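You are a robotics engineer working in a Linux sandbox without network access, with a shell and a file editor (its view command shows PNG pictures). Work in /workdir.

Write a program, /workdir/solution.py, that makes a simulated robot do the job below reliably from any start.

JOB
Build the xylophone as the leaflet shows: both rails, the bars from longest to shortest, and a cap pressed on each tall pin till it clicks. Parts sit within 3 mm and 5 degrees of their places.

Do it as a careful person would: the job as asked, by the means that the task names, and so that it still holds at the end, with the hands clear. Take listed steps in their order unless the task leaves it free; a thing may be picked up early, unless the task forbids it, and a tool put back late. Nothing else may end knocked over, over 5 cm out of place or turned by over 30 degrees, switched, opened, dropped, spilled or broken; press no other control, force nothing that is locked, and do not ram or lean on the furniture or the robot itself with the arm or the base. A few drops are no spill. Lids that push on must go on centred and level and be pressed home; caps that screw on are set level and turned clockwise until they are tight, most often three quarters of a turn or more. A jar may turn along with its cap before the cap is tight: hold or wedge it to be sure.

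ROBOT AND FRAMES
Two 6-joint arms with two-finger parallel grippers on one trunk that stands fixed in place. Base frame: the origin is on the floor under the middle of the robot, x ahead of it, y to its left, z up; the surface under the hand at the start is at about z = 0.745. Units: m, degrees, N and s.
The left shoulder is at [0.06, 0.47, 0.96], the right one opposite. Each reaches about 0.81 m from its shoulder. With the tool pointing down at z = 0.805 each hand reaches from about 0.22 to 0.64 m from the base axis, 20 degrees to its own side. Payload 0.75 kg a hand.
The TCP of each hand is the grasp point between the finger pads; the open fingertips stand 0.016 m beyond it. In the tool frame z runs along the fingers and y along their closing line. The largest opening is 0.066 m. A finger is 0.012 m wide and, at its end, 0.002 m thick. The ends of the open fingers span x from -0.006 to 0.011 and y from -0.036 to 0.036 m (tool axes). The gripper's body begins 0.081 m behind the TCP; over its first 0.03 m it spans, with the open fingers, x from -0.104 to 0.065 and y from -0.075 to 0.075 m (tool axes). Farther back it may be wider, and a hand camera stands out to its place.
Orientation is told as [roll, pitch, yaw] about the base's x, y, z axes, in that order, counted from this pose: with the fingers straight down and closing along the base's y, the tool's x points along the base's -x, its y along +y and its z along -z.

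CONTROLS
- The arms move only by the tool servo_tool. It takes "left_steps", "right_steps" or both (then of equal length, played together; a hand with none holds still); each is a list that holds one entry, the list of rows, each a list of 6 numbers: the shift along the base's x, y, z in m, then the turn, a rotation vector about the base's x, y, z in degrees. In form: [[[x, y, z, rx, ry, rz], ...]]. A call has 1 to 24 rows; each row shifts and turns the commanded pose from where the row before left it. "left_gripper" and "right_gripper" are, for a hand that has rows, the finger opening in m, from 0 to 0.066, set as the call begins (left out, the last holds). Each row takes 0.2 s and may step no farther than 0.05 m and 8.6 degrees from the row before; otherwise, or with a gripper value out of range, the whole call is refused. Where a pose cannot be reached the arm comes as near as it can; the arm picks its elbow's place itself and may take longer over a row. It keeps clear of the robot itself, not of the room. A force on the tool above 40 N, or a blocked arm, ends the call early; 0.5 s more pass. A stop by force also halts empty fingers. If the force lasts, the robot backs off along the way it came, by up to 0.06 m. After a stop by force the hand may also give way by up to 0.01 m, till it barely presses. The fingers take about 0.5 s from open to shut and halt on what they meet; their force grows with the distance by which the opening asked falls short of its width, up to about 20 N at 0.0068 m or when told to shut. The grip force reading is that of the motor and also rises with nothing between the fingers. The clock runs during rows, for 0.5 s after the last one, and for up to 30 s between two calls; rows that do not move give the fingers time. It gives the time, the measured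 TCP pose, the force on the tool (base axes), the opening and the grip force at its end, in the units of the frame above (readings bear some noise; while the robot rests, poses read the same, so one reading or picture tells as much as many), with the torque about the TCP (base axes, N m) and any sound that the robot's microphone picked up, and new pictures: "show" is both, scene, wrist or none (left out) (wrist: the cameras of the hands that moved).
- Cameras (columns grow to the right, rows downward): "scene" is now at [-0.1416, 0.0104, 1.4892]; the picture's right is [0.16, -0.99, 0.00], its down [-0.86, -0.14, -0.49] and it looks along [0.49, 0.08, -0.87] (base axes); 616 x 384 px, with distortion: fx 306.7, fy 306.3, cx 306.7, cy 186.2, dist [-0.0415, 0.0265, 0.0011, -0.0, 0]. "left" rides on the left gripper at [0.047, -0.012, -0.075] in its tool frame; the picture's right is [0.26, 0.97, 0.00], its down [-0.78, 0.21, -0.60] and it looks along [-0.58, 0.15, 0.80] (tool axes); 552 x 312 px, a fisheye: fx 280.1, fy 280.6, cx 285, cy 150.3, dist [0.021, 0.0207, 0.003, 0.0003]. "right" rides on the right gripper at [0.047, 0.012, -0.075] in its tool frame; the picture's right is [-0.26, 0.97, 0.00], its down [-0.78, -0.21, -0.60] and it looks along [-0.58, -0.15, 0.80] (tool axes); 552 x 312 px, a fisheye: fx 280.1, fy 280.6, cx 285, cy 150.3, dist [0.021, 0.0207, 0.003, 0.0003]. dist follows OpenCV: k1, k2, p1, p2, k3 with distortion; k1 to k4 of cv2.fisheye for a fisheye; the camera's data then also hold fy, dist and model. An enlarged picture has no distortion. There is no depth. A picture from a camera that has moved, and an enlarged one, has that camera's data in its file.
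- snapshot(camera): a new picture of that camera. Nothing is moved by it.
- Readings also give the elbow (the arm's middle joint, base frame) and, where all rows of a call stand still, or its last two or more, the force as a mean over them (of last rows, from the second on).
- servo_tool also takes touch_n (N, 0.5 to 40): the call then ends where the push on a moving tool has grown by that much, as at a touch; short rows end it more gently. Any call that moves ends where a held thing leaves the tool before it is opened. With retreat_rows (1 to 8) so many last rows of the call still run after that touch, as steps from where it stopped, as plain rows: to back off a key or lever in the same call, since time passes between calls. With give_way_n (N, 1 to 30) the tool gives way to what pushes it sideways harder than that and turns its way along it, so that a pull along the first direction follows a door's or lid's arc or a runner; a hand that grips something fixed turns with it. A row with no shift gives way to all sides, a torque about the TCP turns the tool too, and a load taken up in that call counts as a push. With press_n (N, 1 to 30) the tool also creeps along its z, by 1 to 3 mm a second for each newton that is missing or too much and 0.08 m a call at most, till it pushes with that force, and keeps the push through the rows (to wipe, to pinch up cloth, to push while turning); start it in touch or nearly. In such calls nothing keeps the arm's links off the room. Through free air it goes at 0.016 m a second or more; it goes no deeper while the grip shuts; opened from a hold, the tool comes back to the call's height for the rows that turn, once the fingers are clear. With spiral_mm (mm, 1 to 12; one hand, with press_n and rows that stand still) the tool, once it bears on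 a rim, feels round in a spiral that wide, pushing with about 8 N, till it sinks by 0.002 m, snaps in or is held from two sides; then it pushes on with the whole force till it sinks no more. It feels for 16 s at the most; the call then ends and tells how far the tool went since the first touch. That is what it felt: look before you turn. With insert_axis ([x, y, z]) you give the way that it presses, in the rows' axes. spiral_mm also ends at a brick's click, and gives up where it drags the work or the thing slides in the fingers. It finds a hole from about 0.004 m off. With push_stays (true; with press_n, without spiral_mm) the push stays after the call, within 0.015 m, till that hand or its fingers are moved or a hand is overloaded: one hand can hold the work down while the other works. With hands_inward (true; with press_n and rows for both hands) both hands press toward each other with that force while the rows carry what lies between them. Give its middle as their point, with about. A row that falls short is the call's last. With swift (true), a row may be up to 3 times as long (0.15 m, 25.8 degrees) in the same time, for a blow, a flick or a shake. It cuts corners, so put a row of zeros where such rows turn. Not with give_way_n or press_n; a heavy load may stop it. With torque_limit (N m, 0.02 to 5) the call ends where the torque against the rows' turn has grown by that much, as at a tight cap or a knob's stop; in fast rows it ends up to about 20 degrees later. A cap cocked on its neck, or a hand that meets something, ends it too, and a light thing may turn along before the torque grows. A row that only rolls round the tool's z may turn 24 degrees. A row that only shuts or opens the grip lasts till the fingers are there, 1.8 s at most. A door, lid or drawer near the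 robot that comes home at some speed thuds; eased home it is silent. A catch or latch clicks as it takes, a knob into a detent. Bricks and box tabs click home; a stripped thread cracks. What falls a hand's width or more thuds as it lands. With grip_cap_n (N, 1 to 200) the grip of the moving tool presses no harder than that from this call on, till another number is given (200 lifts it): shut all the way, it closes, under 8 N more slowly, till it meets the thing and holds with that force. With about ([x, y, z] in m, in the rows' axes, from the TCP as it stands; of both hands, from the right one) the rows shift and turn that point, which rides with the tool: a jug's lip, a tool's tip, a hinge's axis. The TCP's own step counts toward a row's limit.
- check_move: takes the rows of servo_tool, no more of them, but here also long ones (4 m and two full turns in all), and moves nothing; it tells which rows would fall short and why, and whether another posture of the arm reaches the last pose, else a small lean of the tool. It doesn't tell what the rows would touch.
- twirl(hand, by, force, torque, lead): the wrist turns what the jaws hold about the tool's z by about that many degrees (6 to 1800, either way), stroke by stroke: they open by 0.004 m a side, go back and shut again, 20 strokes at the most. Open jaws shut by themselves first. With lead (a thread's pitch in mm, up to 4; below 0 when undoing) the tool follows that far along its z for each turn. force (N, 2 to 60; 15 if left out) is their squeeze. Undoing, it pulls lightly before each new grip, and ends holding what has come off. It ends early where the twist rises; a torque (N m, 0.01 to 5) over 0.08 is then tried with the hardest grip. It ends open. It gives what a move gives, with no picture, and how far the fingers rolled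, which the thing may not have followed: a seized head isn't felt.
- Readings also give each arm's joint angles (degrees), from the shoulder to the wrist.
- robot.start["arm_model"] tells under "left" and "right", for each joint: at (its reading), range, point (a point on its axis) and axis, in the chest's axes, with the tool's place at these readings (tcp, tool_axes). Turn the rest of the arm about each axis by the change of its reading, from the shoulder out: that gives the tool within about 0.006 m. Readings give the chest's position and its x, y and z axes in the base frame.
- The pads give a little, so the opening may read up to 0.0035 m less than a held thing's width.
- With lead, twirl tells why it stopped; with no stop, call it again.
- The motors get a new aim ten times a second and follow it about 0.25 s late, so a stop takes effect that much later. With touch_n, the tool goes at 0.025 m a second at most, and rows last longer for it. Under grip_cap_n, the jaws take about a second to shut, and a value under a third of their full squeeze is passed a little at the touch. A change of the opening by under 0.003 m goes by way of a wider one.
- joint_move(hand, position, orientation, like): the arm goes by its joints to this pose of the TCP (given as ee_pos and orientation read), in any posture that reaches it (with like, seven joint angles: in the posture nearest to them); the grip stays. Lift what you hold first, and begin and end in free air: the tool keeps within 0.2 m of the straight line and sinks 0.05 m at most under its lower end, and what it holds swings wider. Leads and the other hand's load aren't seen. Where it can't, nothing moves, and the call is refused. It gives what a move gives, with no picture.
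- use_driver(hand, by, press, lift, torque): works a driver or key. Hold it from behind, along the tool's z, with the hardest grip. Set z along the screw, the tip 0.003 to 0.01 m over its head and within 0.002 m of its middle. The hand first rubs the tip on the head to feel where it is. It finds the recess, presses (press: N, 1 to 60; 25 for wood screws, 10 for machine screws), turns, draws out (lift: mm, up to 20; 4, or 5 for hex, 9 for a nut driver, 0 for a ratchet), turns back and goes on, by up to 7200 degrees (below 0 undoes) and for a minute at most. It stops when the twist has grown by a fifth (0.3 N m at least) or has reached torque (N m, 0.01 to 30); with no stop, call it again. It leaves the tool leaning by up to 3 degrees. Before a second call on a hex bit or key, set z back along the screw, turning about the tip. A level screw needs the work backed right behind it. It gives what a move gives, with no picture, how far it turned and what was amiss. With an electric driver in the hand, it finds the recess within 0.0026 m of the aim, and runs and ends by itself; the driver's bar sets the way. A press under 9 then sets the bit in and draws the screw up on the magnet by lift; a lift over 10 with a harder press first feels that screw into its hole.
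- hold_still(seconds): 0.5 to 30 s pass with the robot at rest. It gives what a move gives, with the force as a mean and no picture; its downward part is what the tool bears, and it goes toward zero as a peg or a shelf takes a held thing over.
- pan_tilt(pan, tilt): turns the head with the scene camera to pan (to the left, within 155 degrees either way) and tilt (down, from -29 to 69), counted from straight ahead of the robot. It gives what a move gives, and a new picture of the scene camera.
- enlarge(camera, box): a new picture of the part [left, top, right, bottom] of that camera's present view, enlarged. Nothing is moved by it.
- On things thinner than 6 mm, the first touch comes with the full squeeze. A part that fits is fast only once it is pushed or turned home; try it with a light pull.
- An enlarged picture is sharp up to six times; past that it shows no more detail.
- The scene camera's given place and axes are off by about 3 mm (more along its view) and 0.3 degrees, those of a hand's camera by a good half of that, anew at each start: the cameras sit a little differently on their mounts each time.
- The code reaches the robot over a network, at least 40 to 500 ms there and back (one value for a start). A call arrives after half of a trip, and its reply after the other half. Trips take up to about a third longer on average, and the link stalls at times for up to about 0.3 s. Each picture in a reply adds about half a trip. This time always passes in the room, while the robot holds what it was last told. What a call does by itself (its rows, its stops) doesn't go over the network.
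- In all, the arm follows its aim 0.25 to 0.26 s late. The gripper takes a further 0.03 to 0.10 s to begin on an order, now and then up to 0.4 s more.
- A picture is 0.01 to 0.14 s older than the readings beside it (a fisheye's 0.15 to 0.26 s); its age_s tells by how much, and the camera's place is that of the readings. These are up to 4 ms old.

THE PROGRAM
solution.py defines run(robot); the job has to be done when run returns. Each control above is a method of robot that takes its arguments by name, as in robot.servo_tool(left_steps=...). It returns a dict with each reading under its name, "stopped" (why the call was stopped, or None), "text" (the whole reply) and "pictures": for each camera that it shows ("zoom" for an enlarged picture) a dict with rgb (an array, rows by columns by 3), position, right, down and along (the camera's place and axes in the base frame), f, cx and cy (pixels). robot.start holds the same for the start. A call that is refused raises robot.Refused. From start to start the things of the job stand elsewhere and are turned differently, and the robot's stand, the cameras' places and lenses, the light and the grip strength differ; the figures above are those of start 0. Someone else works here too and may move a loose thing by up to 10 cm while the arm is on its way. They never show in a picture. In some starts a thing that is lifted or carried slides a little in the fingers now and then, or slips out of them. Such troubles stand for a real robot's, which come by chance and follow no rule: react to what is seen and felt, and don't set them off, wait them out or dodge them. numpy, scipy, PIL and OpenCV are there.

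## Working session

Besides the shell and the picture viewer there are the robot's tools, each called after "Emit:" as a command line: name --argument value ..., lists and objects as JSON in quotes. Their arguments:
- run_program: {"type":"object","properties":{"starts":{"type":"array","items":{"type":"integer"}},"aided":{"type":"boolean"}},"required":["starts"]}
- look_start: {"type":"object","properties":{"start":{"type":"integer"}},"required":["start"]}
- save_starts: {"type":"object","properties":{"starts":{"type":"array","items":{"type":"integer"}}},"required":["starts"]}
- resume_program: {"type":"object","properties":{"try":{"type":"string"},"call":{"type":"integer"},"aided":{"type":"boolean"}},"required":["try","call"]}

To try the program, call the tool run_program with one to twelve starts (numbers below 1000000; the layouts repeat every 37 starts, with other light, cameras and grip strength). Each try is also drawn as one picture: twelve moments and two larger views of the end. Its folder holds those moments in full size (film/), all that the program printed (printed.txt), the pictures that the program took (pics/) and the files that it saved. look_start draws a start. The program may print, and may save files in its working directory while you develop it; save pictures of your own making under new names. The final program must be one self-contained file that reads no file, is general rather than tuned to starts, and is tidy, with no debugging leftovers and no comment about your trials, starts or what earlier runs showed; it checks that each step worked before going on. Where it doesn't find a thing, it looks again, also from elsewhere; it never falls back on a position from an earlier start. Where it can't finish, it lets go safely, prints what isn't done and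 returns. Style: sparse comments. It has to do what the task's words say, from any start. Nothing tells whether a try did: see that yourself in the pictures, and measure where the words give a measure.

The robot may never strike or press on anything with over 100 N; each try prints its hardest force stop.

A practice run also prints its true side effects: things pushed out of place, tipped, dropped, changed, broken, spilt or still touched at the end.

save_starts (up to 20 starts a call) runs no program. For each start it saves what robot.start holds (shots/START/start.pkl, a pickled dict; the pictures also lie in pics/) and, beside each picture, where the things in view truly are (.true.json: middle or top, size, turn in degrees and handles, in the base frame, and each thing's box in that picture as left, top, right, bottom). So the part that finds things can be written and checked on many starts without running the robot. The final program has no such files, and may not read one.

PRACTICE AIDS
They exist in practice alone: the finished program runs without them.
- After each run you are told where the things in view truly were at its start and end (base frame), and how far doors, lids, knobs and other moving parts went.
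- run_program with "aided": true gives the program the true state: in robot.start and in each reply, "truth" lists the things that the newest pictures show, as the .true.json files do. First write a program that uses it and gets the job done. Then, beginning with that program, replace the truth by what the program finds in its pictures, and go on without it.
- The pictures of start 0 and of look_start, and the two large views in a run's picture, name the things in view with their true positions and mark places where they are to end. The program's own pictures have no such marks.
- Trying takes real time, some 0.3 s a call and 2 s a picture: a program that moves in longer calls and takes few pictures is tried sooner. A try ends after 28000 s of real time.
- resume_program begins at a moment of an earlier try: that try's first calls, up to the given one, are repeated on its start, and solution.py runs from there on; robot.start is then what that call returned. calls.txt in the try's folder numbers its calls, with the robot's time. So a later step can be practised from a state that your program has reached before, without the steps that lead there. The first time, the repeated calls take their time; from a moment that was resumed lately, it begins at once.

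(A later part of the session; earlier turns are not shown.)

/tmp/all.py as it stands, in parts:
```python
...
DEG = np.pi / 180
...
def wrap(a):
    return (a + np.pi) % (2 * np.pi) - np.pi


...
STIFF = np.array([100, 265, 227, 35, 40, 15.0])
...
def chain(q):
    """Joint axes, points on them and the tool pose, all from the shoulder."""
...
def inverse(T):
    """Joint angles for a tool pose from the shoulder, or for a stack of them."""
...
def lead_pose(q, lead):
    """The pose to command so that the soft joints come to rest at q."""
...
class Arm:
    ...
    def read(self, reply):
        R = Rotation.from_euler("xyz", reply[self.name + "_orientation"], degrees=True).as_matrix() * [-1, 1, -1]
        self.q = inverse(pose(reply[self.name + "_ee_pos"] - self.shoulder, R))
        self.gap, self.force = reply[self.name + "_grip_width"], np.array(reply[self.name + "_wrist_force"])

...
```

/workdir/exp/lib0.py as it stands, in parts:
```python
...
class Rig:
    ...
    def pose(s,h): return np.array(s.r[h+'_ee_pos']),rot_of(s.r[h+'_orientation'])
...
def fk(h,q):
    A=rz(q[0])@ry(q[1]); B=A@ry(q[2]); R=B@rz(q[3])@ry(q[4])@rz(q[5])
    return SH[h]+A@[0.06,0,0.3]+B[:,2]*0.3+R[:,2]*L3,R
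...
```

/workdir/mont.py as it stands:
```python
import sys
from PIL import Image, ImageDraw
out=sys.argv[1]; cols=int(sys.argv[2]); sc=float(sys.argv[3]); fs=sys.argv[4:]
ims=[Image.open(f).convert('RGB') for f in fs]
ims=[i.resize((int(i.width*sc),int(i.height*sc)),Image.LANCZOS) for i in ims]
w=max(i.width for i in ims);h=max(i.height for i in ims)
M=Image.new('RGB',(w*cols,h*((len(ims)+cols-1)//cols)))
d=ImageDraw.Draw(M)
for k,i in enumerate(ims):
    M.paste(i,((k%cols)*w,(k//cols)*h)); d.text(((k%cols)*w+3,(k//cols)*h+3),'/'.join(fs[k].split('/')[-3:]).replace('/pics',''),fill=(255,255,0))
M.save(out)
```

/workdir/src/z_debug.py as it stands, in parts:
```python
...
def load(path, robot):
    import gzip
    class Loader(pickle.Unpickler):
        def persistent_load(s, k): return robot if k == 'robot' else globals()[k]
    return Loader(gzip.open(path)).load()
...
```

```bash
cd /workdir && cat src/z_debug.py
```

```text
import pickle, time, os, traceback, copy
U = np.r_[[1000] * 3, [1 / DEG] * 3]
LOGF = None; NPIC = [0]; CALLS = [0, 0.0]; RESUME = None; STOP = None; DRAW = True
def fmt(x):
    if isinstance(x, np.ndarray): return '[' + ' '.join('%.1f' % v for v in x.ravel()) + ']'
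    if isinstance(x, dict): return ' '.join('%s:%.2f' % (str(k)[:3], v) for k, v in sorted(x.items()))
    return '%.2f' % x if isinstance(x, float) else str(x)
def say(*a):
    if LOGF: LOGF.write(' '.join(map(fmt, a)) + '\n'); LOGF.flush()
def draw(view, tag, *items):
    if not DRAW or not LOGF: return
    im = view.rgb.copy()
    for it, col in zip(items, [(255, 0, 255), (0, 255, 255), (255, 255, 0)]):
        C = inv(view.T) @ it[0]
        for kind, X, n, w in outline(view, C, it[1], it[2] if len(it) > 2 else (), step=4):
            u = np.round(view.pixels(apply(C, X))).astype(int); im[u[:, 1], u[:, 0]] = col
    NPIC[0] += 1; cv2.putText(im, '%d %s' % (NPIC[0], tag), (3, im.shape[0] - 6), 0, 0.6, (255, 255, 0), 2)
    cv2.imwrite('d%03d.jpg' % NPIC[0], im[..., ::-1], [1, 90]); say('  pic', NPIC[0], tag)
def keep(tag, view, *more):
    more = [dict(eye=m.eye, gap=m.gap, tool=m.tool(), held=m.held) if isinstance(m, Arm) else m for m in more]
    if LOGF: pickle.dump(dict(rgb=view.rgb, f=view.f, c=view.c, T=view.T, hidden=np.packbits(view.hidden > 0), more=more), open('%s%03d.pkl' % (tag, NPIC[0] + 1), 'wb'))
def describe(m):
    G = m.grip['shut']; sk = rotvec(m.grip['open'][:3, :3] @ G[:3, :3].T) / DEG; lean = np.degrees(np.arctan2(G[0, 2], -G[2, 2])); u = apply(G, PAD)
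    return '%s from %.3f,%.3f,%.3f t%.0f %s u%.0f z%.0f l%.0f c%.0f gap%.0f call%d t%.0f' % (m.arm.name, *m.start[:3, 3], m.part.tilt() / DEG, 'to seat' if m.seat is not None else 'to %.2f,%.2f,%.0f' % (*m.end[:2, 3], heading(m.end[:, 0]) / DEG), u[0] * 1000, u[2] * 1000, lean, m.cost, m.gap * 1000, *CALLS) + (' skew%.0f,%.0f' % (sk[2], sk[0]) if abs(sk).max() > 1 else '')
class Counted:
    def __init__(s, robot): s.r = robot; s.start = robot.start; s.Refused = robot.Refused
    def __getattr__(s, name):
        f = getattr(s.r, name)
        def call(*a, **k):
            CALLS[0] += 1; reply = f(*a, **k); CALLS[1] = reply.get('clock', CALLS[1]); return reply
        return call
class Saver(pickle.Pickler):
    def persistent_id(s, o):
        if isinstance(o, Counted): return 'robot'
        if isinstance(o, type) and o.__name__ in ('Job', 'Arm', 'Table', 'Part', 'Move'): return o.__name__
def checkpoint(job, move=None):
    import gzip
    if globals().pop('SKIP', False): return
    job.pending = move
    if LOGF:
        with gzip.open('state%04d.gz' % CALLS[0], 'wb', 1) as f: Saver(f).dump(job)
    job.pending = None
    if move is None and STOP and STOP(job): job.park(); raise SystemExit('stop')
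def load(path, robot):
    import gzip
    class Loader(pickle.Unpickler):
        def persistent_load(s, k): return robot if k == 'robot' else globals()[k]
    return Loader(gzip.open(path)).load()
real_run = run
def run(robot):
    global LOGF
    LOGF = open('log.txt', 'w'); robot = Counted(robot); t0 = time.time()
    try:
        if RESUME:
            CALLS[0] = int(RESUME[-7:-3]); job = load(RESUME, robot)
            if getattr(job, 'pending', None):
                first, move = job.step, job.pending
                def once(): del job.step; job.mount(move)
                job.step = once; job.pending = None
                globals()['SKIP'] = True
            job.build()
        else: real_run(robot)
    except SystemExit as e: say('EXIT', e); print('exit', e)
    except Exception: say(traceback.format_exc()); print(traceback.format_exc()[-600:])
    say('END calls', CALLS[0], 'clock', CALLS[1], 'real', time.time() - t0, 'cpu', time.process_time()); LOGF.close()
```

```bash
cd /workdir && cat exp/stiff3.py exp/dev.py exp/rep1.py; ls runs | tr '\n' ' '; ls runs/010* runs/011* runs/012* | head -60
```

```text
exec(open('/workdir/exp/dev.py').read())
from lib0 import fk,ik,rot_of,SH,rz,ry
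from scipy.optimize import least_squares
def chain(q):
    A=rz(q[0])@ry(q[1]); B=A@ry(q[2]); Cc=B@rz(q[3]); R=Cc@ry(q[4])@rz(q[5])
    e=A@[.06,0,.3]; w=e+B[:,2]*.3
    return [(EZ,0*e),(A[:,1],0*e),(A[:,1],e),(B[:,2],w),(Cc[:,1],w),(R[:,2],w)],e,w,R,A,B
for s in(0,5):
  L=pickle.load(open(f'runs/012_start{s}/log.pkl','rb'))
  for h in('left','right'):
    rows=[];prev=None
    for t,r in L:
        if r.get('hand')!=h: continue
        q=ik(h,r[h+'_ee_pos'],rot_of(r[h+'_orientation'])); J,e,w,R,A,B=chain(q)
        feats=np.array([[a@np.cross(v,-EZ)*(l>=i) for i,(a,o) in enumerate(J)] for v,l in((e/.306,1),(B[:,2],2),(R[:,2],5),(R[:,0],5))])
        if prev is not None and t=='sag': rows.append((q,r['qcmd'],feats,np.sign(r['qcmd']-prev),np.abs(r['qcmd']-prev)>3*DEG))
        prev=r['qcmd']
    def res(x,show=False):
        D=[]
        for q,u,fe,sg,big in rows:
            p,R=fk(h,u); D.append(wrap(ik(h,p+x[:3],R@rot(x[3:]))-q))
        D=np.array(D); out=[]
        for j in range(6):
            big=np.array([r[4][j] for r in rows]); X=np.array([np.r_[r[3][j],r[2][:,j]] for r in rows])[big]
            c=np.linalg.lstsq(X,D[big,j],rcond=1e-6)[0]; out.append((D[big,j]-X@c)/DEG)
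            if show: print(j,c/DEG,'res %.3f'%out[-1].std())
        return np.concatenate(out)
    x=least_squares(res,np.zeros(6),x_scale=.01,loss='soft_l1',f_scale=.2).x; print(s,h,x[:3]*1000,x[3:]/DEG); res(x,True)
import sys,pickle,glob
sys.path.insert(0,'/workdir/exp')
import lib0
src=''.join(open(f).read() for f in sorted(glob.glob('/workdir/src/[a-y]_*.py')))
open('/tmp/all.py','w').write(src)
exec(compile(src,'/tmp/all.py','exec'))
np.set_printoptions(precision=2,suppress=True,linewidth=200)
def draw(view,C,shapes,im=None,col=(255,0,255),sc=1,cover=()):
    if im is None: im=cv2.resize(view.rgb,None,fx=sc,fy=sc,interpolation=cv2.INTER_CUBIC)
    for kind,X,n,w in outline(view,C,shapes,cover,step=3):
        for u in view.pixels(apply(C,X)):
            x,y=np.round((u+0.5)*sc-0.5).astype(int)
            if 0<=y<im.shape[0] and 0<=x<im.shape[1]: im[y,x]=col
    return im
def grid(ims,cols,f='/tmp/m.png'):
    h=max(i.shape[0] for i in ims);w=max(i.shape[1] for i in ims)
    M=np.zeros((h*((len(ims)+cols-1)//cols),w*cols,3),np.uint8)
    for k,i in enumerate(ims): M[k//cols*h:k//cols*h+i.shape[0],k%cols*w:k%cols*w+i.shape[1]]=i
    cv2.imwrite(f,M[...,::-1])
def experiment(s):
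    arm, top = s.arm, s.rises[0]
    s.hover(top + 24 * MM, 1.2 * MM)
    cmd = np.zeros(3); T0 = arm.tool(); q0 = arm.q
    say("q", arm.q / DEG)
    def raw(tag, rows):
        nonlocal cmd
        rows = np.array(rows, float); cmd = cmd + rows.sum(0)
        reply = arm.robot.servo_tool(**{arm.name + "_steps": [[[float(v) * MM for v in r] + [0.0] * 3 for r in rows]]}); arm.read(reply)
        T = arm.tool()
        say("RAW", tag, "cmd", cmd, "tcp", (T[:3, 3] - T0[:3, 3]) / MM, "rot", rotvec(T[:3, :3] @ T0[:3, :3].T) / DEG * 10, "dq", (arm.q - q0) / DEG * 10, arm.force)
    def cycle(tag, d):
        raw(tag, [[-5, -5, 15]] * 2 + [[0, 0, 0]] * 2 + [np.add([10 / 3, 10 / 3, -22 / 3], np.divide(d, 3))] * 3 + [[0, 0, -4]] * 2)
    for k in range(5): cycle("same", [0, 0, 0])
    for k in range(4): cycle("x", [0.5, 0, 0])
    for k in range(4): cycle("y", [0, 0.5, 0])
    for k in range(4): raw("z2", [[0, 0, -2]])
    for k in range(8): raw("z.5", [[0, 0, -0.5]])
    for k in range(3): raw("wait", [[0, 0, 0]] * 5)
    raw("up", [[0, 0, 6]] * 2); cycle("same", [0, 0, 0]); cycle("same", [0, 0, 0])
    for k in range(14): raw("y.5", [[0, 0.5, 0]])
    for k in range(14): raw("x.5", [[-0.5, 0, 0]])
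    raise SystemExit("done")
Seating.two_holes = experiment
002_start1 003_start0 004_start1 004_start2 005_start0 005_start1 005_start10 005_start11 005_start17 005_start6 005_start7 005_start9 006_start0 007_start0 008_start0 009_start0 009_start4 010_start0 011_start0 011_start37 011_start74 012_start0 012_start5 013_start0 014_start0 015_start0 016_start0 017_start0 017_start5 018_start0 019_start0 020_start0 021_start0 022_start1 022_start15 022_start16 022_start17 022_start39 022_start44 022_start47 023_start0 023_start2 023_start5 023_start9 024_start0 024_start2 024_start9 025_start0 025_start2 026_start11 026_start12 026_start13 026_start14 026_start18 026_start19 026_start3 026_start4 026_start6 026_start8 runs/010_start0:
calls.txt
film
film.png
log.pkl
pics
printed.txt
solution.py

runs/011_start0:
calls.txt
film
film.png
log.pkl
pics
printed.txt
solution.py

runs/011_start37:
calls.txt
film
film.png
log.pkl
pics
printed.txt
solution.py

runs/011_start74:
calls.txt
film
film.png
log.pkl
pics
printed.txt
solution.py

runs/012_start0:
calls.txt
film
film.png
log.pkl
pics
printed.txt
solution.py

runs/012_start5:
calls.txt
film
film.png
log.pkl
pics
printed.txt
solution.py
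```

```bash
cd /workdir && cat exp/sv2.py exp/pano.py exp/pl.py; ls runs/025_start2 | head -30; head -c 1500 runs/025_start2/calls.txt
```

```text
exec(open('/workdir/exp/pano.py').read())
names=['longest','second','third','fourth','fifth','sixth','seventh','shortest']
RUN={}
for r in sorted(glob.glob('/workdir/runs/02[2356]_*')):
    RUN.setdefault(int(r.split('start')[1]),r)
def view_of(s,k=0): return stitch([pic(f) for f in panos(RUN[s])[k][1]])
def test(s):
    v=view_of(s); t0=time.time(); tb=Table(); tb.first_look(v); t1=time.time(); v.T=shifted(v.told,tb.head_error); tb.look(v); t2=time.time()
    T=truth(s); o=[]; E=[]
    for p,n in zip([tb.base]+tb.rails+tb.bars,['base','maple','walnut']+names):
        if p.T is None: o.append(n+' MISSING'); continue
        t=[t for t in T if n in t['name']][0]; V=apply(p.T,p.points); c=(V.min(0)+V.max(0))/2
        e=(c-t['centre'])*1000; E.append((n,e,p.tilt()/DEG,t['tilt']))
    m=np.median([e for _,e,_,_ in E],0)*[1,1,0]
    for n,e,a,b in E:
        if np.abs(e-m).max()>2.5 or abs(a-b)>4: o.append('%s %s t%.0f/%d'%(n,fmt(e-m),a,b))
    print(s,'caps',len(tb.caps),'t %.1f %.1f'%(t1-t0,t2-t1),' | '.join(o),flush=True)
    return v,tb
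if __name__=='__main__':
    for s in list(map(int,sys.argv[1:])) or sorted(RUN): test(s)
exec(open('/workdir/exp/dev.py').read())
import json,time,os,re
exec(open('/workdir/src/z_debug.py').read().split('class Counted')[0].replace('def draw','def _draw'))
def pic(f):
    d=json.load(open(f[:-4]+'.json')); d['rgb']=cv2.imread(f)[...,::-1].copy(); return d
def panos(run):
    out=[]
    for f in sorted(glob.glob(run+'/pics/*_scene.png')):
        k=int(os.path.basename(f).split('_')[0]); fs=[f'{run}/pics/{k+i:03d}_zoom.png' for i in range(1,9)]
        if k and all(map(os.path.exists,fs)): out.append((k,fs))
    return out
def truth(s):
    seen={}
    for c in ['scene','left','right']:
        for t in json.load(open(f'/workdir/shots/{s%37}/pics/000_{c}.true.json'))['things']: seen[(t['name'],tuple(t['centre']))]=t
    return list(seen.values())
exec(open('/workdir/exp/dev.py').read())
exec(open('/workdir/src/z_debug.py').read().split('class Counted')[0])
import gzip
class Rb: pass
def load(path):
    class Loader(pickle.Unpickler):
        def persistent_load(s,k): return None if k=='robot' else globals()[k]
    return Loader(gzip.open(path)).load()
if __name__=='__main__':
  for s in map(int,sys.argv[1:]):
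    rb=Rb(); rb.start=pickle.load(open(f'shots/{s}/start.pkl','rb')); j=Job(rb); t=j.table; t0=time.time()
    L=pickle.load(open(f'runs/005_start{s}/log.pkl','rb')); v=stitch([r['pictures']['zoom'] for k,r in L if k=='zoom']); t.first_look(v); t.look(v); o=[]
    while t.free_pins() and len(o)<40:
        m=j.next_move()
        if m is None: o.append('NONE'+str([c.T[:3,3]*1000 for c in t.loose()])); break
        p=m.part; j.last=p; j.out=[m.arm]; d=describe(m).split()
        o.append(m.arm.name[0] if m.seat is not None and m.cost<3 else p.name+':'+' '.join(d[:1]+d[2:3]+d[5:10]+d[13:]))
        if m.seat is None: p.T=m.settled
        else: p.on=m.seat; t.move_base(t.base.T)
    print(s,'%.0fs'%(time.time()-t0),' | '.join(o),flush=True)
calls.txt
d001.jpg
d002.jpg
d003.jpg
d004.jpg
d005.jpg
d006.jpg
d007.jpg
film
film.png
log.txt
pics
printed.txt
solution.py
state0013.gz
state0036.gz
1 4.7 s servo_tool
2 5.8 s servo_tool
3 10.4 s servo_tool
4 12.3 s servo_tool
5 13.4 s pan_tilt
6 13.8 s enlarge
7 14.0 s enlarge
8 14.2 s enlarge
9 14.4 s enlarge
10 14.6 s enlarge
11 14.8 s enlarge
12 15.0 s enlarge
13 15.2 s enlarge
14 49.9 s servo_tool
15 51.7 s servo_tool
16 51.8 s enlarge
17 52.0 s enlarge
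18 57.7 s servo_tool
19 62.4 s servo_tool
20 67.0 s servo_tool
21 67.8 s servo_tool
22 67.9 s enlarge
23 73.5 s servo_tool
24 78.2 s servo_tool
25 79.4 s servo_tool
26 79.5 s enlarge
27 85.3 s servo_tool
28 89.9 s servo_tool
29 92.3 s servo_tool
30 92.5 s enlarge
31 94.2 s servo_tool
32 95.0 s servo_tool
33 96.2 s servo_tool
34 97.6 s servo_tool
35 98.9 s servo_tool
36 99.0 s enlarge
37 102.1 s servo_tool
38 102.3 s enlarge
39 103.4 s servo_tool
40 104.2 s servo_tool
41 105.0 s servo_tool
42 105.8 s servo_tool
43 108.3 s servo_tool
44 110.7 s servo_tool
45 113.1 s servo_tool
46 115.7 s servo_tool
47 118.1 s servo_tool
48 120.5 s servo_tool
49 122.9 s servo_tool
50 125.3 s servo_tool
51 127.8 s servo_tool
52 130.2 s servo_tool
53 132.6 s servo_tool
54 135.0 s servo_tool
55 137.4 s servo_tool
56 138.2 s servo_tool
57 139.1 s servo_tool
58 139.9 s servo_tool
59 140.7 s servo_tool
60 141.5 s servo_tool
61 142.3 s servo_tool
62 143.2 s servo_tool
63 144.0 s servo_tool
64 144.8 s servo_tool
65 145.6 s servo_tool
66 146.4 s servo_tool
67 147.3 s servo_tool
68 148.9 s servo_tool
69 150.5 s servo_tool
70 152.1 s servo_tool
71 153.2 s servo_tool
72 155.6 s servo_tool
73 158.0 s
```

```bash
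cd /workdir && cat > exp/wr.py <<'E'
exec(open('/workdir/exp/dev.py').read())
from lib0 import fk,ik,rot_of
for run in ('012_start0','012_start5'):
  L=pickle.load(open(f'runs/{run}/log.pkl','rb'))
  for h in('left','right'):
    A=[];B=[]
    sh=np.array([0.06,0.47*(1 if h=='left' else -1),0.96])
    for t,r in L:
        if r.get('hand')!=h or 'qcmd' not in r: continue
        R = Rotation.from_euler("xyz", r[h + "_orientation"], degrees=True).as_matrix() * [-1, 1, -1]
        q=inverse(pose(np.array(r[h+'_ee_pos'])-sh,R))
        p,Rc=fk(h,r['qcmd']); qc=inverse(pose(p-sh,Rc))
        sag=inverse(lead_pose(q,np.zeros(6)))-q
        ax,pt,T=chain(q)
        tau=np.cross(ax,T[:3,3]-pt)@np.array(r[h+'_wrist_force'])+ax@np.array(r[h+'_ft_torque'])
        A.append(wrap(qc-q-sag)); B.append(-tau)
    A=np.array(A);B=np.array(B)
    print(run,h,len(A))
    for j in range(6):
        ok=np.abs(A[:,j])<3*DEG
        X=np.c_[B[ok,j],np.ones(ok.sum())]; c=np.linalg.lstsq(X,A[ok,j],rcond=None)[0]
        print('  ',j,'k %.0f off %.2f res %.2f sd %.2f tau sd %.2f'%(1/c[0],c[1]/DEG,(A[ok,j]-X@c).std()/DEG,A[ok,j].std()/DEG,B[ok,j].std()), ' w/STIFF res %.2f'%((A[ok,j]-B[ok,j]/STIFF[j]).std()/DEG))
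E
python3 exp/wr.py
```

```text
012_start0 left 37
   0 k 772 off 0.00 res 0.51 sd 0.52 tau sd 0.62  w/STIFF res 0.60
   1 k -191 off 0.45 res 0.79 sd 0.82 tau sd 0.75  w/STIFF res 0.88
   2 k 392 off 1.26 res 1.09 sd 1.16 tau sd 2.69  w/STIFF res 1.13
   3 k 377 off 0.17 res 1.12 sd 1.12 tau sd 0.22  w/STIFF res 1.17
   4 k -362 off -0.52 res 0.65 sd 0.72 tau sd 1.95  w/STIFF res 3.17
   5 k 404 off -0.42 res 1.11 sd 1.11 tau sd 0.12  w/STIFF res 1.19
012_start0 right 31
   0 k 533 off 0.15 res 0.35 sd 0.36 tau sd 0.80  w/STIFF res 0.51
   1 k -356 off 0.11 res 0.90 sd 0.91 tau sd 1.00  w/STIFF res 0.97
   2 k 575 off 1.24 res 0.97 sd 1.03 tau sd 3.38  w/STIFF res 1.10
   3 k 95 off -0.47 res 0.86 sd 0.87 tau sd 0.27  w/STIFF res 0.90
   4 k 6528 off -1.16 res 1.25 sd 1.25 tau sd 2.41  w/STIFF res 3.65
   5 k -28 off 0.54 res 0.59 sd 0.64 tau sd 0.12  w/STIFF res 0.93
012_start5 left 37
   0 k 225 off -0.08 res 0.48 sd 0.51 tau sd 0.72  w/STIFF res 0.53
   1 k -281 off 0.48 res 0.85 sd 0.86 tau sd 0.69  w/STIFF res 0.90
   2 k 958 off 1.58 res 0.97 sd 0.98 tau sd 2.98  w/STIFF res 1.12
   3 k 27 off 0.37 res 1.07 sd 1.23 tau sd 0.29  w/STIFF res 1.08
   4 k -27248 off -1.14 res 0.88 sd 0.88 tau sd 2.25  w/STIFF res 3.34
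   5 k -16 off -0.56 res 1.10 sd 1.18 tau sd 0.11  w/STIFF res 1.38
012_start5 right 31
   0 k 221 off -0.18 res 0.52 sd 0.55 tau sd 0.77  w/STIFF res 0.57
   1 k -205 off 0.06 res 0.65 sd 0.67 tau sd 0.56  w/STIFF res 0.71
   2 k 1620 off 1.45 res 0.80 sd 0.80 tau sd 2.61  w/STIFF res 0.98
   3 k 55 off -0.32 res 1.02 sd 1.05 tau sd 0.26  w/STIFF res 1.03
   4 k 704 off -1.41 res 0.98 sd 0.99 tau sd 1.88  w/STIFF res 2.72
   5 k -21 off 0.06 res 1.09 sd 1.13 tau sd 0.12  w/STIFF res 1.33
```

```bash
cd /workdir && cat exp/map1.py; grep -n -A60 'MOVE' runs/024_start0/log.txt | cut -c1-230 | sed -n 1,70p
```

```text
def slow_down(s, d, frm, to, step, preload=True, load=0.0):
    arm = s.arm
    hs = list(np.arange(frm - step, to, -step)) + [to]
    if preload: hs = [frm - 0.4 * MM] * 2 + hs
    arm.drive([arm.joints(shifted(s.stance(h), d)) for h in hs], loaded=True, load=load)
def experiment(s):
    arm, top = s.arm, s.rises[0]
    rng = np.random.default_rng(1)
    lens = "wide" if s.part.kind == "rail" else "middle"
    s.hover(top + 5 * MM, 1.2 * MM); s.look(lens, 1.5)
    R = s.place()[:3, :3]
    def go(d):
        T = shifted(s.stance(top + 4 * MM), R @ d)
        arm.settle(T, apply(arm.held, s.holes[:1]), 0.6 * MM, tries=4)
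        return s.misses()
    def up():
        for e in (6, 12, 20):
            if s.misses()[0, 2] < top + 3 * MM: arm.line(shifted(s.stance(top + e * MM), R @ (s.misses()[0] * [1, 1, 0])), step=4 * MM, loaded=True)
        arm.drive([arm.q])
    pts = [(0, 0)] + [(r * np.cos(a), r * np.sin(a)) for r, n, o in ((1.1, 6, 0), (2.2, 10, 0.3)) for a in np.arange(n) * 2 * np.pi / n + o]
    for k, p in enumerate(pts):
        d = np.r_[p, 0] * MM
        m0 = go(d)
        slow_down(s, R @ d, m0[0, 2], top - 6 * MM, 1 * MM)
        m1 = s.misses()
        say("TRIAL", d[:2] / MM, "hover", m0.ravel() / MM, "end", m1.ravel() / MM, arm.force)
        up()
        if k % 4 == 3: s.look(lens, 1.5)
    for k, p in enumerate([(2.5, 0), (0, 2.5), (-2.5, 0), (0, -2.5)]):
        d = np.r_[p, 0] * MM
        m0 = go(d)
        slow_down(s, R @ d, m0[0, 2], top - 2 * MM, 1 * MM)
        m1 = s.misses(); t0 = CALLS[1]
        reply = arm.robot.servo_tool(**{arm.name + "_steps": [[[0.0] * 6] * 2]}, press_n=6, spiral_mm=5, insert_axis=[0, 0, -1])
        arm.read(reply)
        say("SPIRAL", d[:2] / MM, "before", m1.ravel() / MM, "end", s.misses().ravel() / MM, arm.force, CALLS[1] - t0, reply["stopped"], '|', reply["text"].splitlines()[0][:400])
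        if k == 0: say(reply["text"])
        s.look(lens, 1.5)
        up(); s.look(lens, 1.5)
    raise SystemExit("done")
Seating.two_holes = experiment
5:MOVE the maple rail right from 0.418,-0.023,0.756 t0 to seat u-91 z9 l30 c0 gap30 call13 t13
6-travel right 26 [-2.6 -0.7 -1.1 0.3 -0.1 -0.2]
7-fingers 0.94 94 [45.8 11.3 -72.5]
8-orient 0.87 611 [2.5 -10.5 -1.4 0.0 0.4 -2.6] True [-0.8 -0.0 0.0 0.2 0.8 1.3] [-0.9 0.4 -0.1]
9-  pic 2 orient
10-travel right 32 [-0.7 -0.6 -0.1 0.4 -0.1 0.3]
11-orient 0.84 788 [-3.2 -1.0 -1.1 -0.7 0.8 0.4] True [-0.2 0.1 0.1 -0.2 1.2 2.2] [1.7 -1.2 1.0]
12-  pic 3 orient
13-travel right 24 [0.7 1.3 0.0 -0.5 -0.1 0.2]
14-orient 0.78 781 [0.2 0.7 -0.2 0.2 0.1 0.0] True [-0.2 0.0 0.2 -0.2 1.1 2.1] [1.8 -1.0 0.9]
15-  pic 4 orient
16-travel right 27 [0.1 -0.5 0.8 0.1 0.1 -0.3]
17-orient 0.83 545 [1.8 -0.2 -0.1 -0.0 -0.4 0.0] True
18-sight the maple rail 0.96 323 0.42 bra:0.83 gre:0.97 hol:1.00 map:1.00 [0.0 1.1 0.4 0.7 -0.1 -0.0]
19-  pic 5 sight the maple rail
20-  at grip 0.68 [0.5 -0.4 0.2 0.1 0.1 0.1]
21-  gripped 17.30 [0.3 -0.4 0.5 0.1 0.3 0.1]
22-held 0.86 306 0.60 bra:0.67 gre:0.87 hol:0.67 map:1.00 [-0.1 0.3 -0.1 -0.3 -0.0 -0.2] gap 17.30
23-  pic 6 held
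24-travel right 10 [3.2 0.8 -1.1 0.1 0.3 -0.5]
25-held 0.67 199 0.51 bra:0.78 gre:0.93 hol:0.64 map:0.14 [-0.0 -0.0 -0.1 -0.2 -0.2 -0.1] gap 17.30
26-base 1.00 62 0.10 woo:1.00 [-1.0 0.0 0.1 0.0 0.0 -0.0] sd [0.4 1.1 0.7 0.2]
27-  pic 7 base
28-  misses [-2.2 0.1 27.2 -2.2 -2.2 26.5]
29-  hover 1.00 [0.5 -0.8 19.7 0.5 -1.8 19.4]
30-held 0.66 194 0.50 bra:0.76 gre:0.92 hol:0.57 map:0.12 [-0.0 -0.0 0.0 -0.0 0.0 -0.0] gap 17.30
31-base 1.00 63 0.11 woo:1.00 [0.4 -0.3 0.2 -0.0 -0.0 -0.1] sd [0.3 0.9 0.6 0.2]
32-  pic 8 base
33-  misses [0.8 -0.5 19.5 0.8 -0.8 19.2]
34-TRIAL [0.0 0.0] hover [-0.1 0.2 16.0 -0.1 -0.3 15.6] end [-0.0 -0.0 12.6 -0.0 0.3 13.7] [-5.5 -3.1 2.0]
35-TRIAL [1.1 0.0] hover [2.8 -1.2 17.0 2.8 -2.9 18.5] end [1.1 -3.0 13.5 1.1 -3.6 15.0] [0.0 0.2 2.5]
36-TRIAL [0.6 1.0] hover [0.0 1.3 19.9 0.0 2.3 20.0] end [0.5 -1.2 13.2 0.5 -0.4 13.6] [-3.6 -2.1 2.6]
37-TRIAL [-0.5 1.0] hover [-0.2 1.0 18.2 -0.2 0.7 17.9] end [-0.1 0.4 12.4 -0.1 0.8 14.0] [-4.6 -1.2 2.9]
38-held 0.66 195 0.50 bra:0.76 gre:0.92 hol:0.64 map:0.12 [0.0 -0.1 0.0 0.2 0.1 -0.0] gap 17.30
39-base 1.00 63 0.13 woo:1.00 [0.2 0.2 0.8 0.1 0.0 0.1] sd [0.4 0.9 0.6 0.2]
40-  pic 9 base
41-  misses [1.0 -0.1 22.4 1.0 -0.9 22.5]
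42-TRIAL [-1.1 0.0] hover [-0.5 0.4 17.9 -0.5 1.4 17.9] end [0.3 -0.6 12.2 0.3 -0.3 13.7] [-1.3 -0.4 6.1]
43-TRIAL [-0.6 -1.0] hover [-0.7 0.5 16.0 -0.7 1.5 15.6] end [0.4 -2.1 12.7 0.4 -2.8 13.8] [-6.0 -3.4 4.2]
44-TRIAL [0.6 -1.0] hover [0.4 -1.2 17.8 0.4 -0.8 17.4] end [1.7 -1.4 12.7 1.7 -0.6 14.1] [-0.5 0.6 2.8]
45-TRIAL [2.1 0.7] hover [2.1 0.1 17.7 2.1 0.0 17.4] end [3.9 0.1 12.3 3.9 0.9 14.2] [-6.5 -2.2 3.7]
46-held 0.65 192 0.52 bra:0.80 gre:0.93 hol:0.43 map:0.10 [-0.0 -0.0 -0.0 0.2 0.3 -0.0] gap 17.30
47-base 1.00 66 0.12 woo:1.00 [-0.1 0.0 -0.0 0.0 0.0 0.1] sd [0.3 0.8 0.6 0.2]
48-  pic 10 base
49-  misses [6.2 1.9 19.3 6.1 3.3 18.1]
50-TRIAL [1.3 1.8] hover [1.8 0.2 21.8 1.8 0.2 22.2] end [3.1 0.8 12.5 3.1 1.7 13.9] [3.5 0.9 5.7]
51-TRIAL [0.0 2.2] hover [-0.5 2.1 16.1 -0.5 0.8 16.4] end [0.0 1.1 12.1 -0.0 -0.0 13.4] [1.1 -0.3 4.7]
52-TRIAL [-1.3 1.8] hover [-1.4 1.2 18.6 -1.4 1.6 17.7] end [-1.7 1.0 8.8 -1.7 0.1 9.3] [-0.8 -0.1 2.6]
53-TRIAL [-2.1 0.7] hover [-1.9 2.0 16.3 -1.9 1.4 16.1] end [-1.6 0.6 12.0 -1.6 0.6 13.4] [2.4 1.1 2.4]
54-held 0.68 208 0.48 bra:0.81 gre:0.94 hol:0.43 map:0.14 [0.1 0.1 -0.0 0.1 3.6 -0.3] gap 17.40
55-base 0.98 63 0.24 woo:0.98 [-1.7 -0.1 -0.1 -0.1 0.0 -0.2] sd [0.4 1.3 0.6 0.2]
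56-  pic 11 base
57-  misses [-1.3 0.4 23.0 -1.8 -0.0 8.0]
58-TRIAL [-2.1 -0.7] hover [-2.6 0.0 19.1 -2.6 3.0 18.3] end [-0.8 -1.7 12.3 -0.8 -2.4 13.7] [-1.2 0.3 4.1]
59-TRIAL [-1.3 -1.8] hover [-1.7 -2.1 18.4 -1.7 -1.8 18.4] end [-0.1 -1.7 11.8 -0.1 -1.3 13.6] [-2.3 -1.1 7.5]
60-TRIAL [-0.0 -2.2] hover [0.5 -0.8 17.6 0.5 -0.2 16.3] end [2.3 -3.5 13.1 2.3 -3.5 15.0] [0.7 0.8 2.6]
61-TRIAL [1.3 -1.8] hover [1.3 -2.3 18.6 1.3 -1.5 18.6] end [1.8 -3.7 13.5 1.8 -4.1 15.0] [2.5 1.9 2.8]
62-held 0.67 206 0.48 bra:0.82 gre:0.90 hol:0.64 map:0.12 [-0.0 -0.0 -0.0 0.1 0.5 0.2] gap 17.40
63-base 1.00 64 0.14 woo:1.00 [1.3 -0.3 -0.2 0.0 -0.0 -0.1] sd [0.4 0.8 0.6 0.2]
64-  pic 12 base
65-  misses [1.8 -2.2 20.4 1.7 -1.9 18.5]
```

```bash
cd /workdir && grep -n 'MOVE bar 8' runs/023_*/log.txt | head; grep -A14 -m1 'MOVE bar 8' runs/023_start0/log.txt | cut -c1-200;  grep -A16 -m1 'MOVE bar 5' runs/023_start0/log.txt | cut -c1-200
```

```text
runs/023_start0/log.txt:361:MOVE bar 8 right from 0.482,-0.297,0.756 t0 to seat u0 z9 l30 c0 gap38 call338 t556
runs/023_start0/log.txt:380:MOVE bar 8 right from 0.380,-0.113,0.756 t1 to seat u0 z9 l30 c0 gap38 call370 t606
runs/023_start0/log.txt:399:MOVE bar 8 right from 0.380,-0.114,0.756 t1 to seat u0 z9 l30 c0 gap38 call400 t644
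runs/023_start0/log.txt:418:MOVE bar 8 right from 0.380,-0.112,0.756 t1 to seat u0 z9 l30 c0 gap38 call429 t683
runs/023_start0/log.txt:437:MOVE bar 8 right from 0.379,-0.113,0.756 t1 to seat u0 z9 l30 c0 gap38 call457 t720
MOVE bar 8 right from 0.482,-0.297,0.756 t0 to seat u0 z9 l30 c0 gap38 call338 t556
travel right 34 [-0.4 1.3 0.2 -0.2 -0.1 0.3]
orient 0.80 118 [1.6 0.3 0.0 0.3 1.8 -0.1] True
sight bar 8 1.00 106 0.43 hol:1.00 red:1.00 [-0.3 1.6 0.3 1.3 0.2 0.1]
  pic 74 sight bar 8
  at grip 0.38 [0.4 0.2 -0.5 0.1 -0.1 -0.0]
  gripped 25.10 [1.1 0.2 0.0 0.1 0.1 -0.3]
held 0.87 111 0.37 hol:0.67 red:0.94 [0.5 -0.2 -0.0 0.7 -0.5 0.2] gap 25.10
  pic 75 held
travel right 41 [0.3 0.2 -0.6 -0.1 0.0 0.3]
held 0.87 73 0.34 hol:0.62 red:0.97 [-0.0 0.1 -0.3 -0.0 -0.1 -0.1] gap 25.10
base 0.36 13 0.38 map:0.00 wal:1.00 woo:0.85 [0.3 0.1 0.2 0.0 -0.0 0.1] sd [0.7 0.8 2.0 0.8]
  pic 76 base
TROUBLE the base is not where it was
travel right 15 [0.0 -0.7 0.7 0.2 0.1 0.2]
MOVE bar 5 right from 0.574,-0.363,0.756 t0 to seat u0 z9 l30 c0 gap38 call212 t371
travel left 27 [-1.1 -0.6 1.4 -0.2 0.4 0.4]
travel right 17 [0.8 0.0 -2.2 0.2 -0.4 0.0]
orient 0.87 224 [3.3 1.7 0.1 0.1 0.2 0.1] True
sight bar 5 0.99 118 0.27 hol:1.00 red:0.99 [-0.9 1.3 -0.3 -1.1 -0.2 -0.0]
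  pic 49 sight bar 5
  at grip 0.51 [-0.4 -0.4 0.2 0.1 -0.1 0.2]
  gripped 25.10 [-0.1 -0.5 0.6 0.1 0.1 0.0]
held 0.91 124 0.43 hol:0.76 red:0.95 [-0.3 0.5 0.3 0.9 -0.8 -0.0] gap 25.10
  pic 50 held
travel right 42 [0.0 0.7 -0.7 -0.1 0.2 -0.1]
held 0.88 84 0.31 hol:0.71 red:0.94 [0.1 0.1 -0.6 0.3 0.6 0.1] gap 25.10
base 0.68 148 0.41 bra:0.85 gre:0.88 hol:1.00 map:0.02 wal:1.00 woo:0.97 [0.8 0.3 -0.1 0.0 -0.1 0.1] sd [0.4 0.5 0.9 0.2]
  pic 51 base
  misses [-0.5 0.6 35.4 -0.5 0.5 34.2]
  hover 0.90 [0.5 -0.7 23.6 0.5 -0.8 23.8]
held 0.92 127 0.45 hol:0.76 red:0.97 [-0.2 -0.0 0.3 0.4 -0.3 -0.1] gap 25.10
```

```bash
cd /workdir && python3 mont.py /tmp/m.png 3 0.8 runs/023_start0/d051.jpg runs/023_start0/d052.jpg runs/023_start0/d076.jpg
```

```text
(no output)
```

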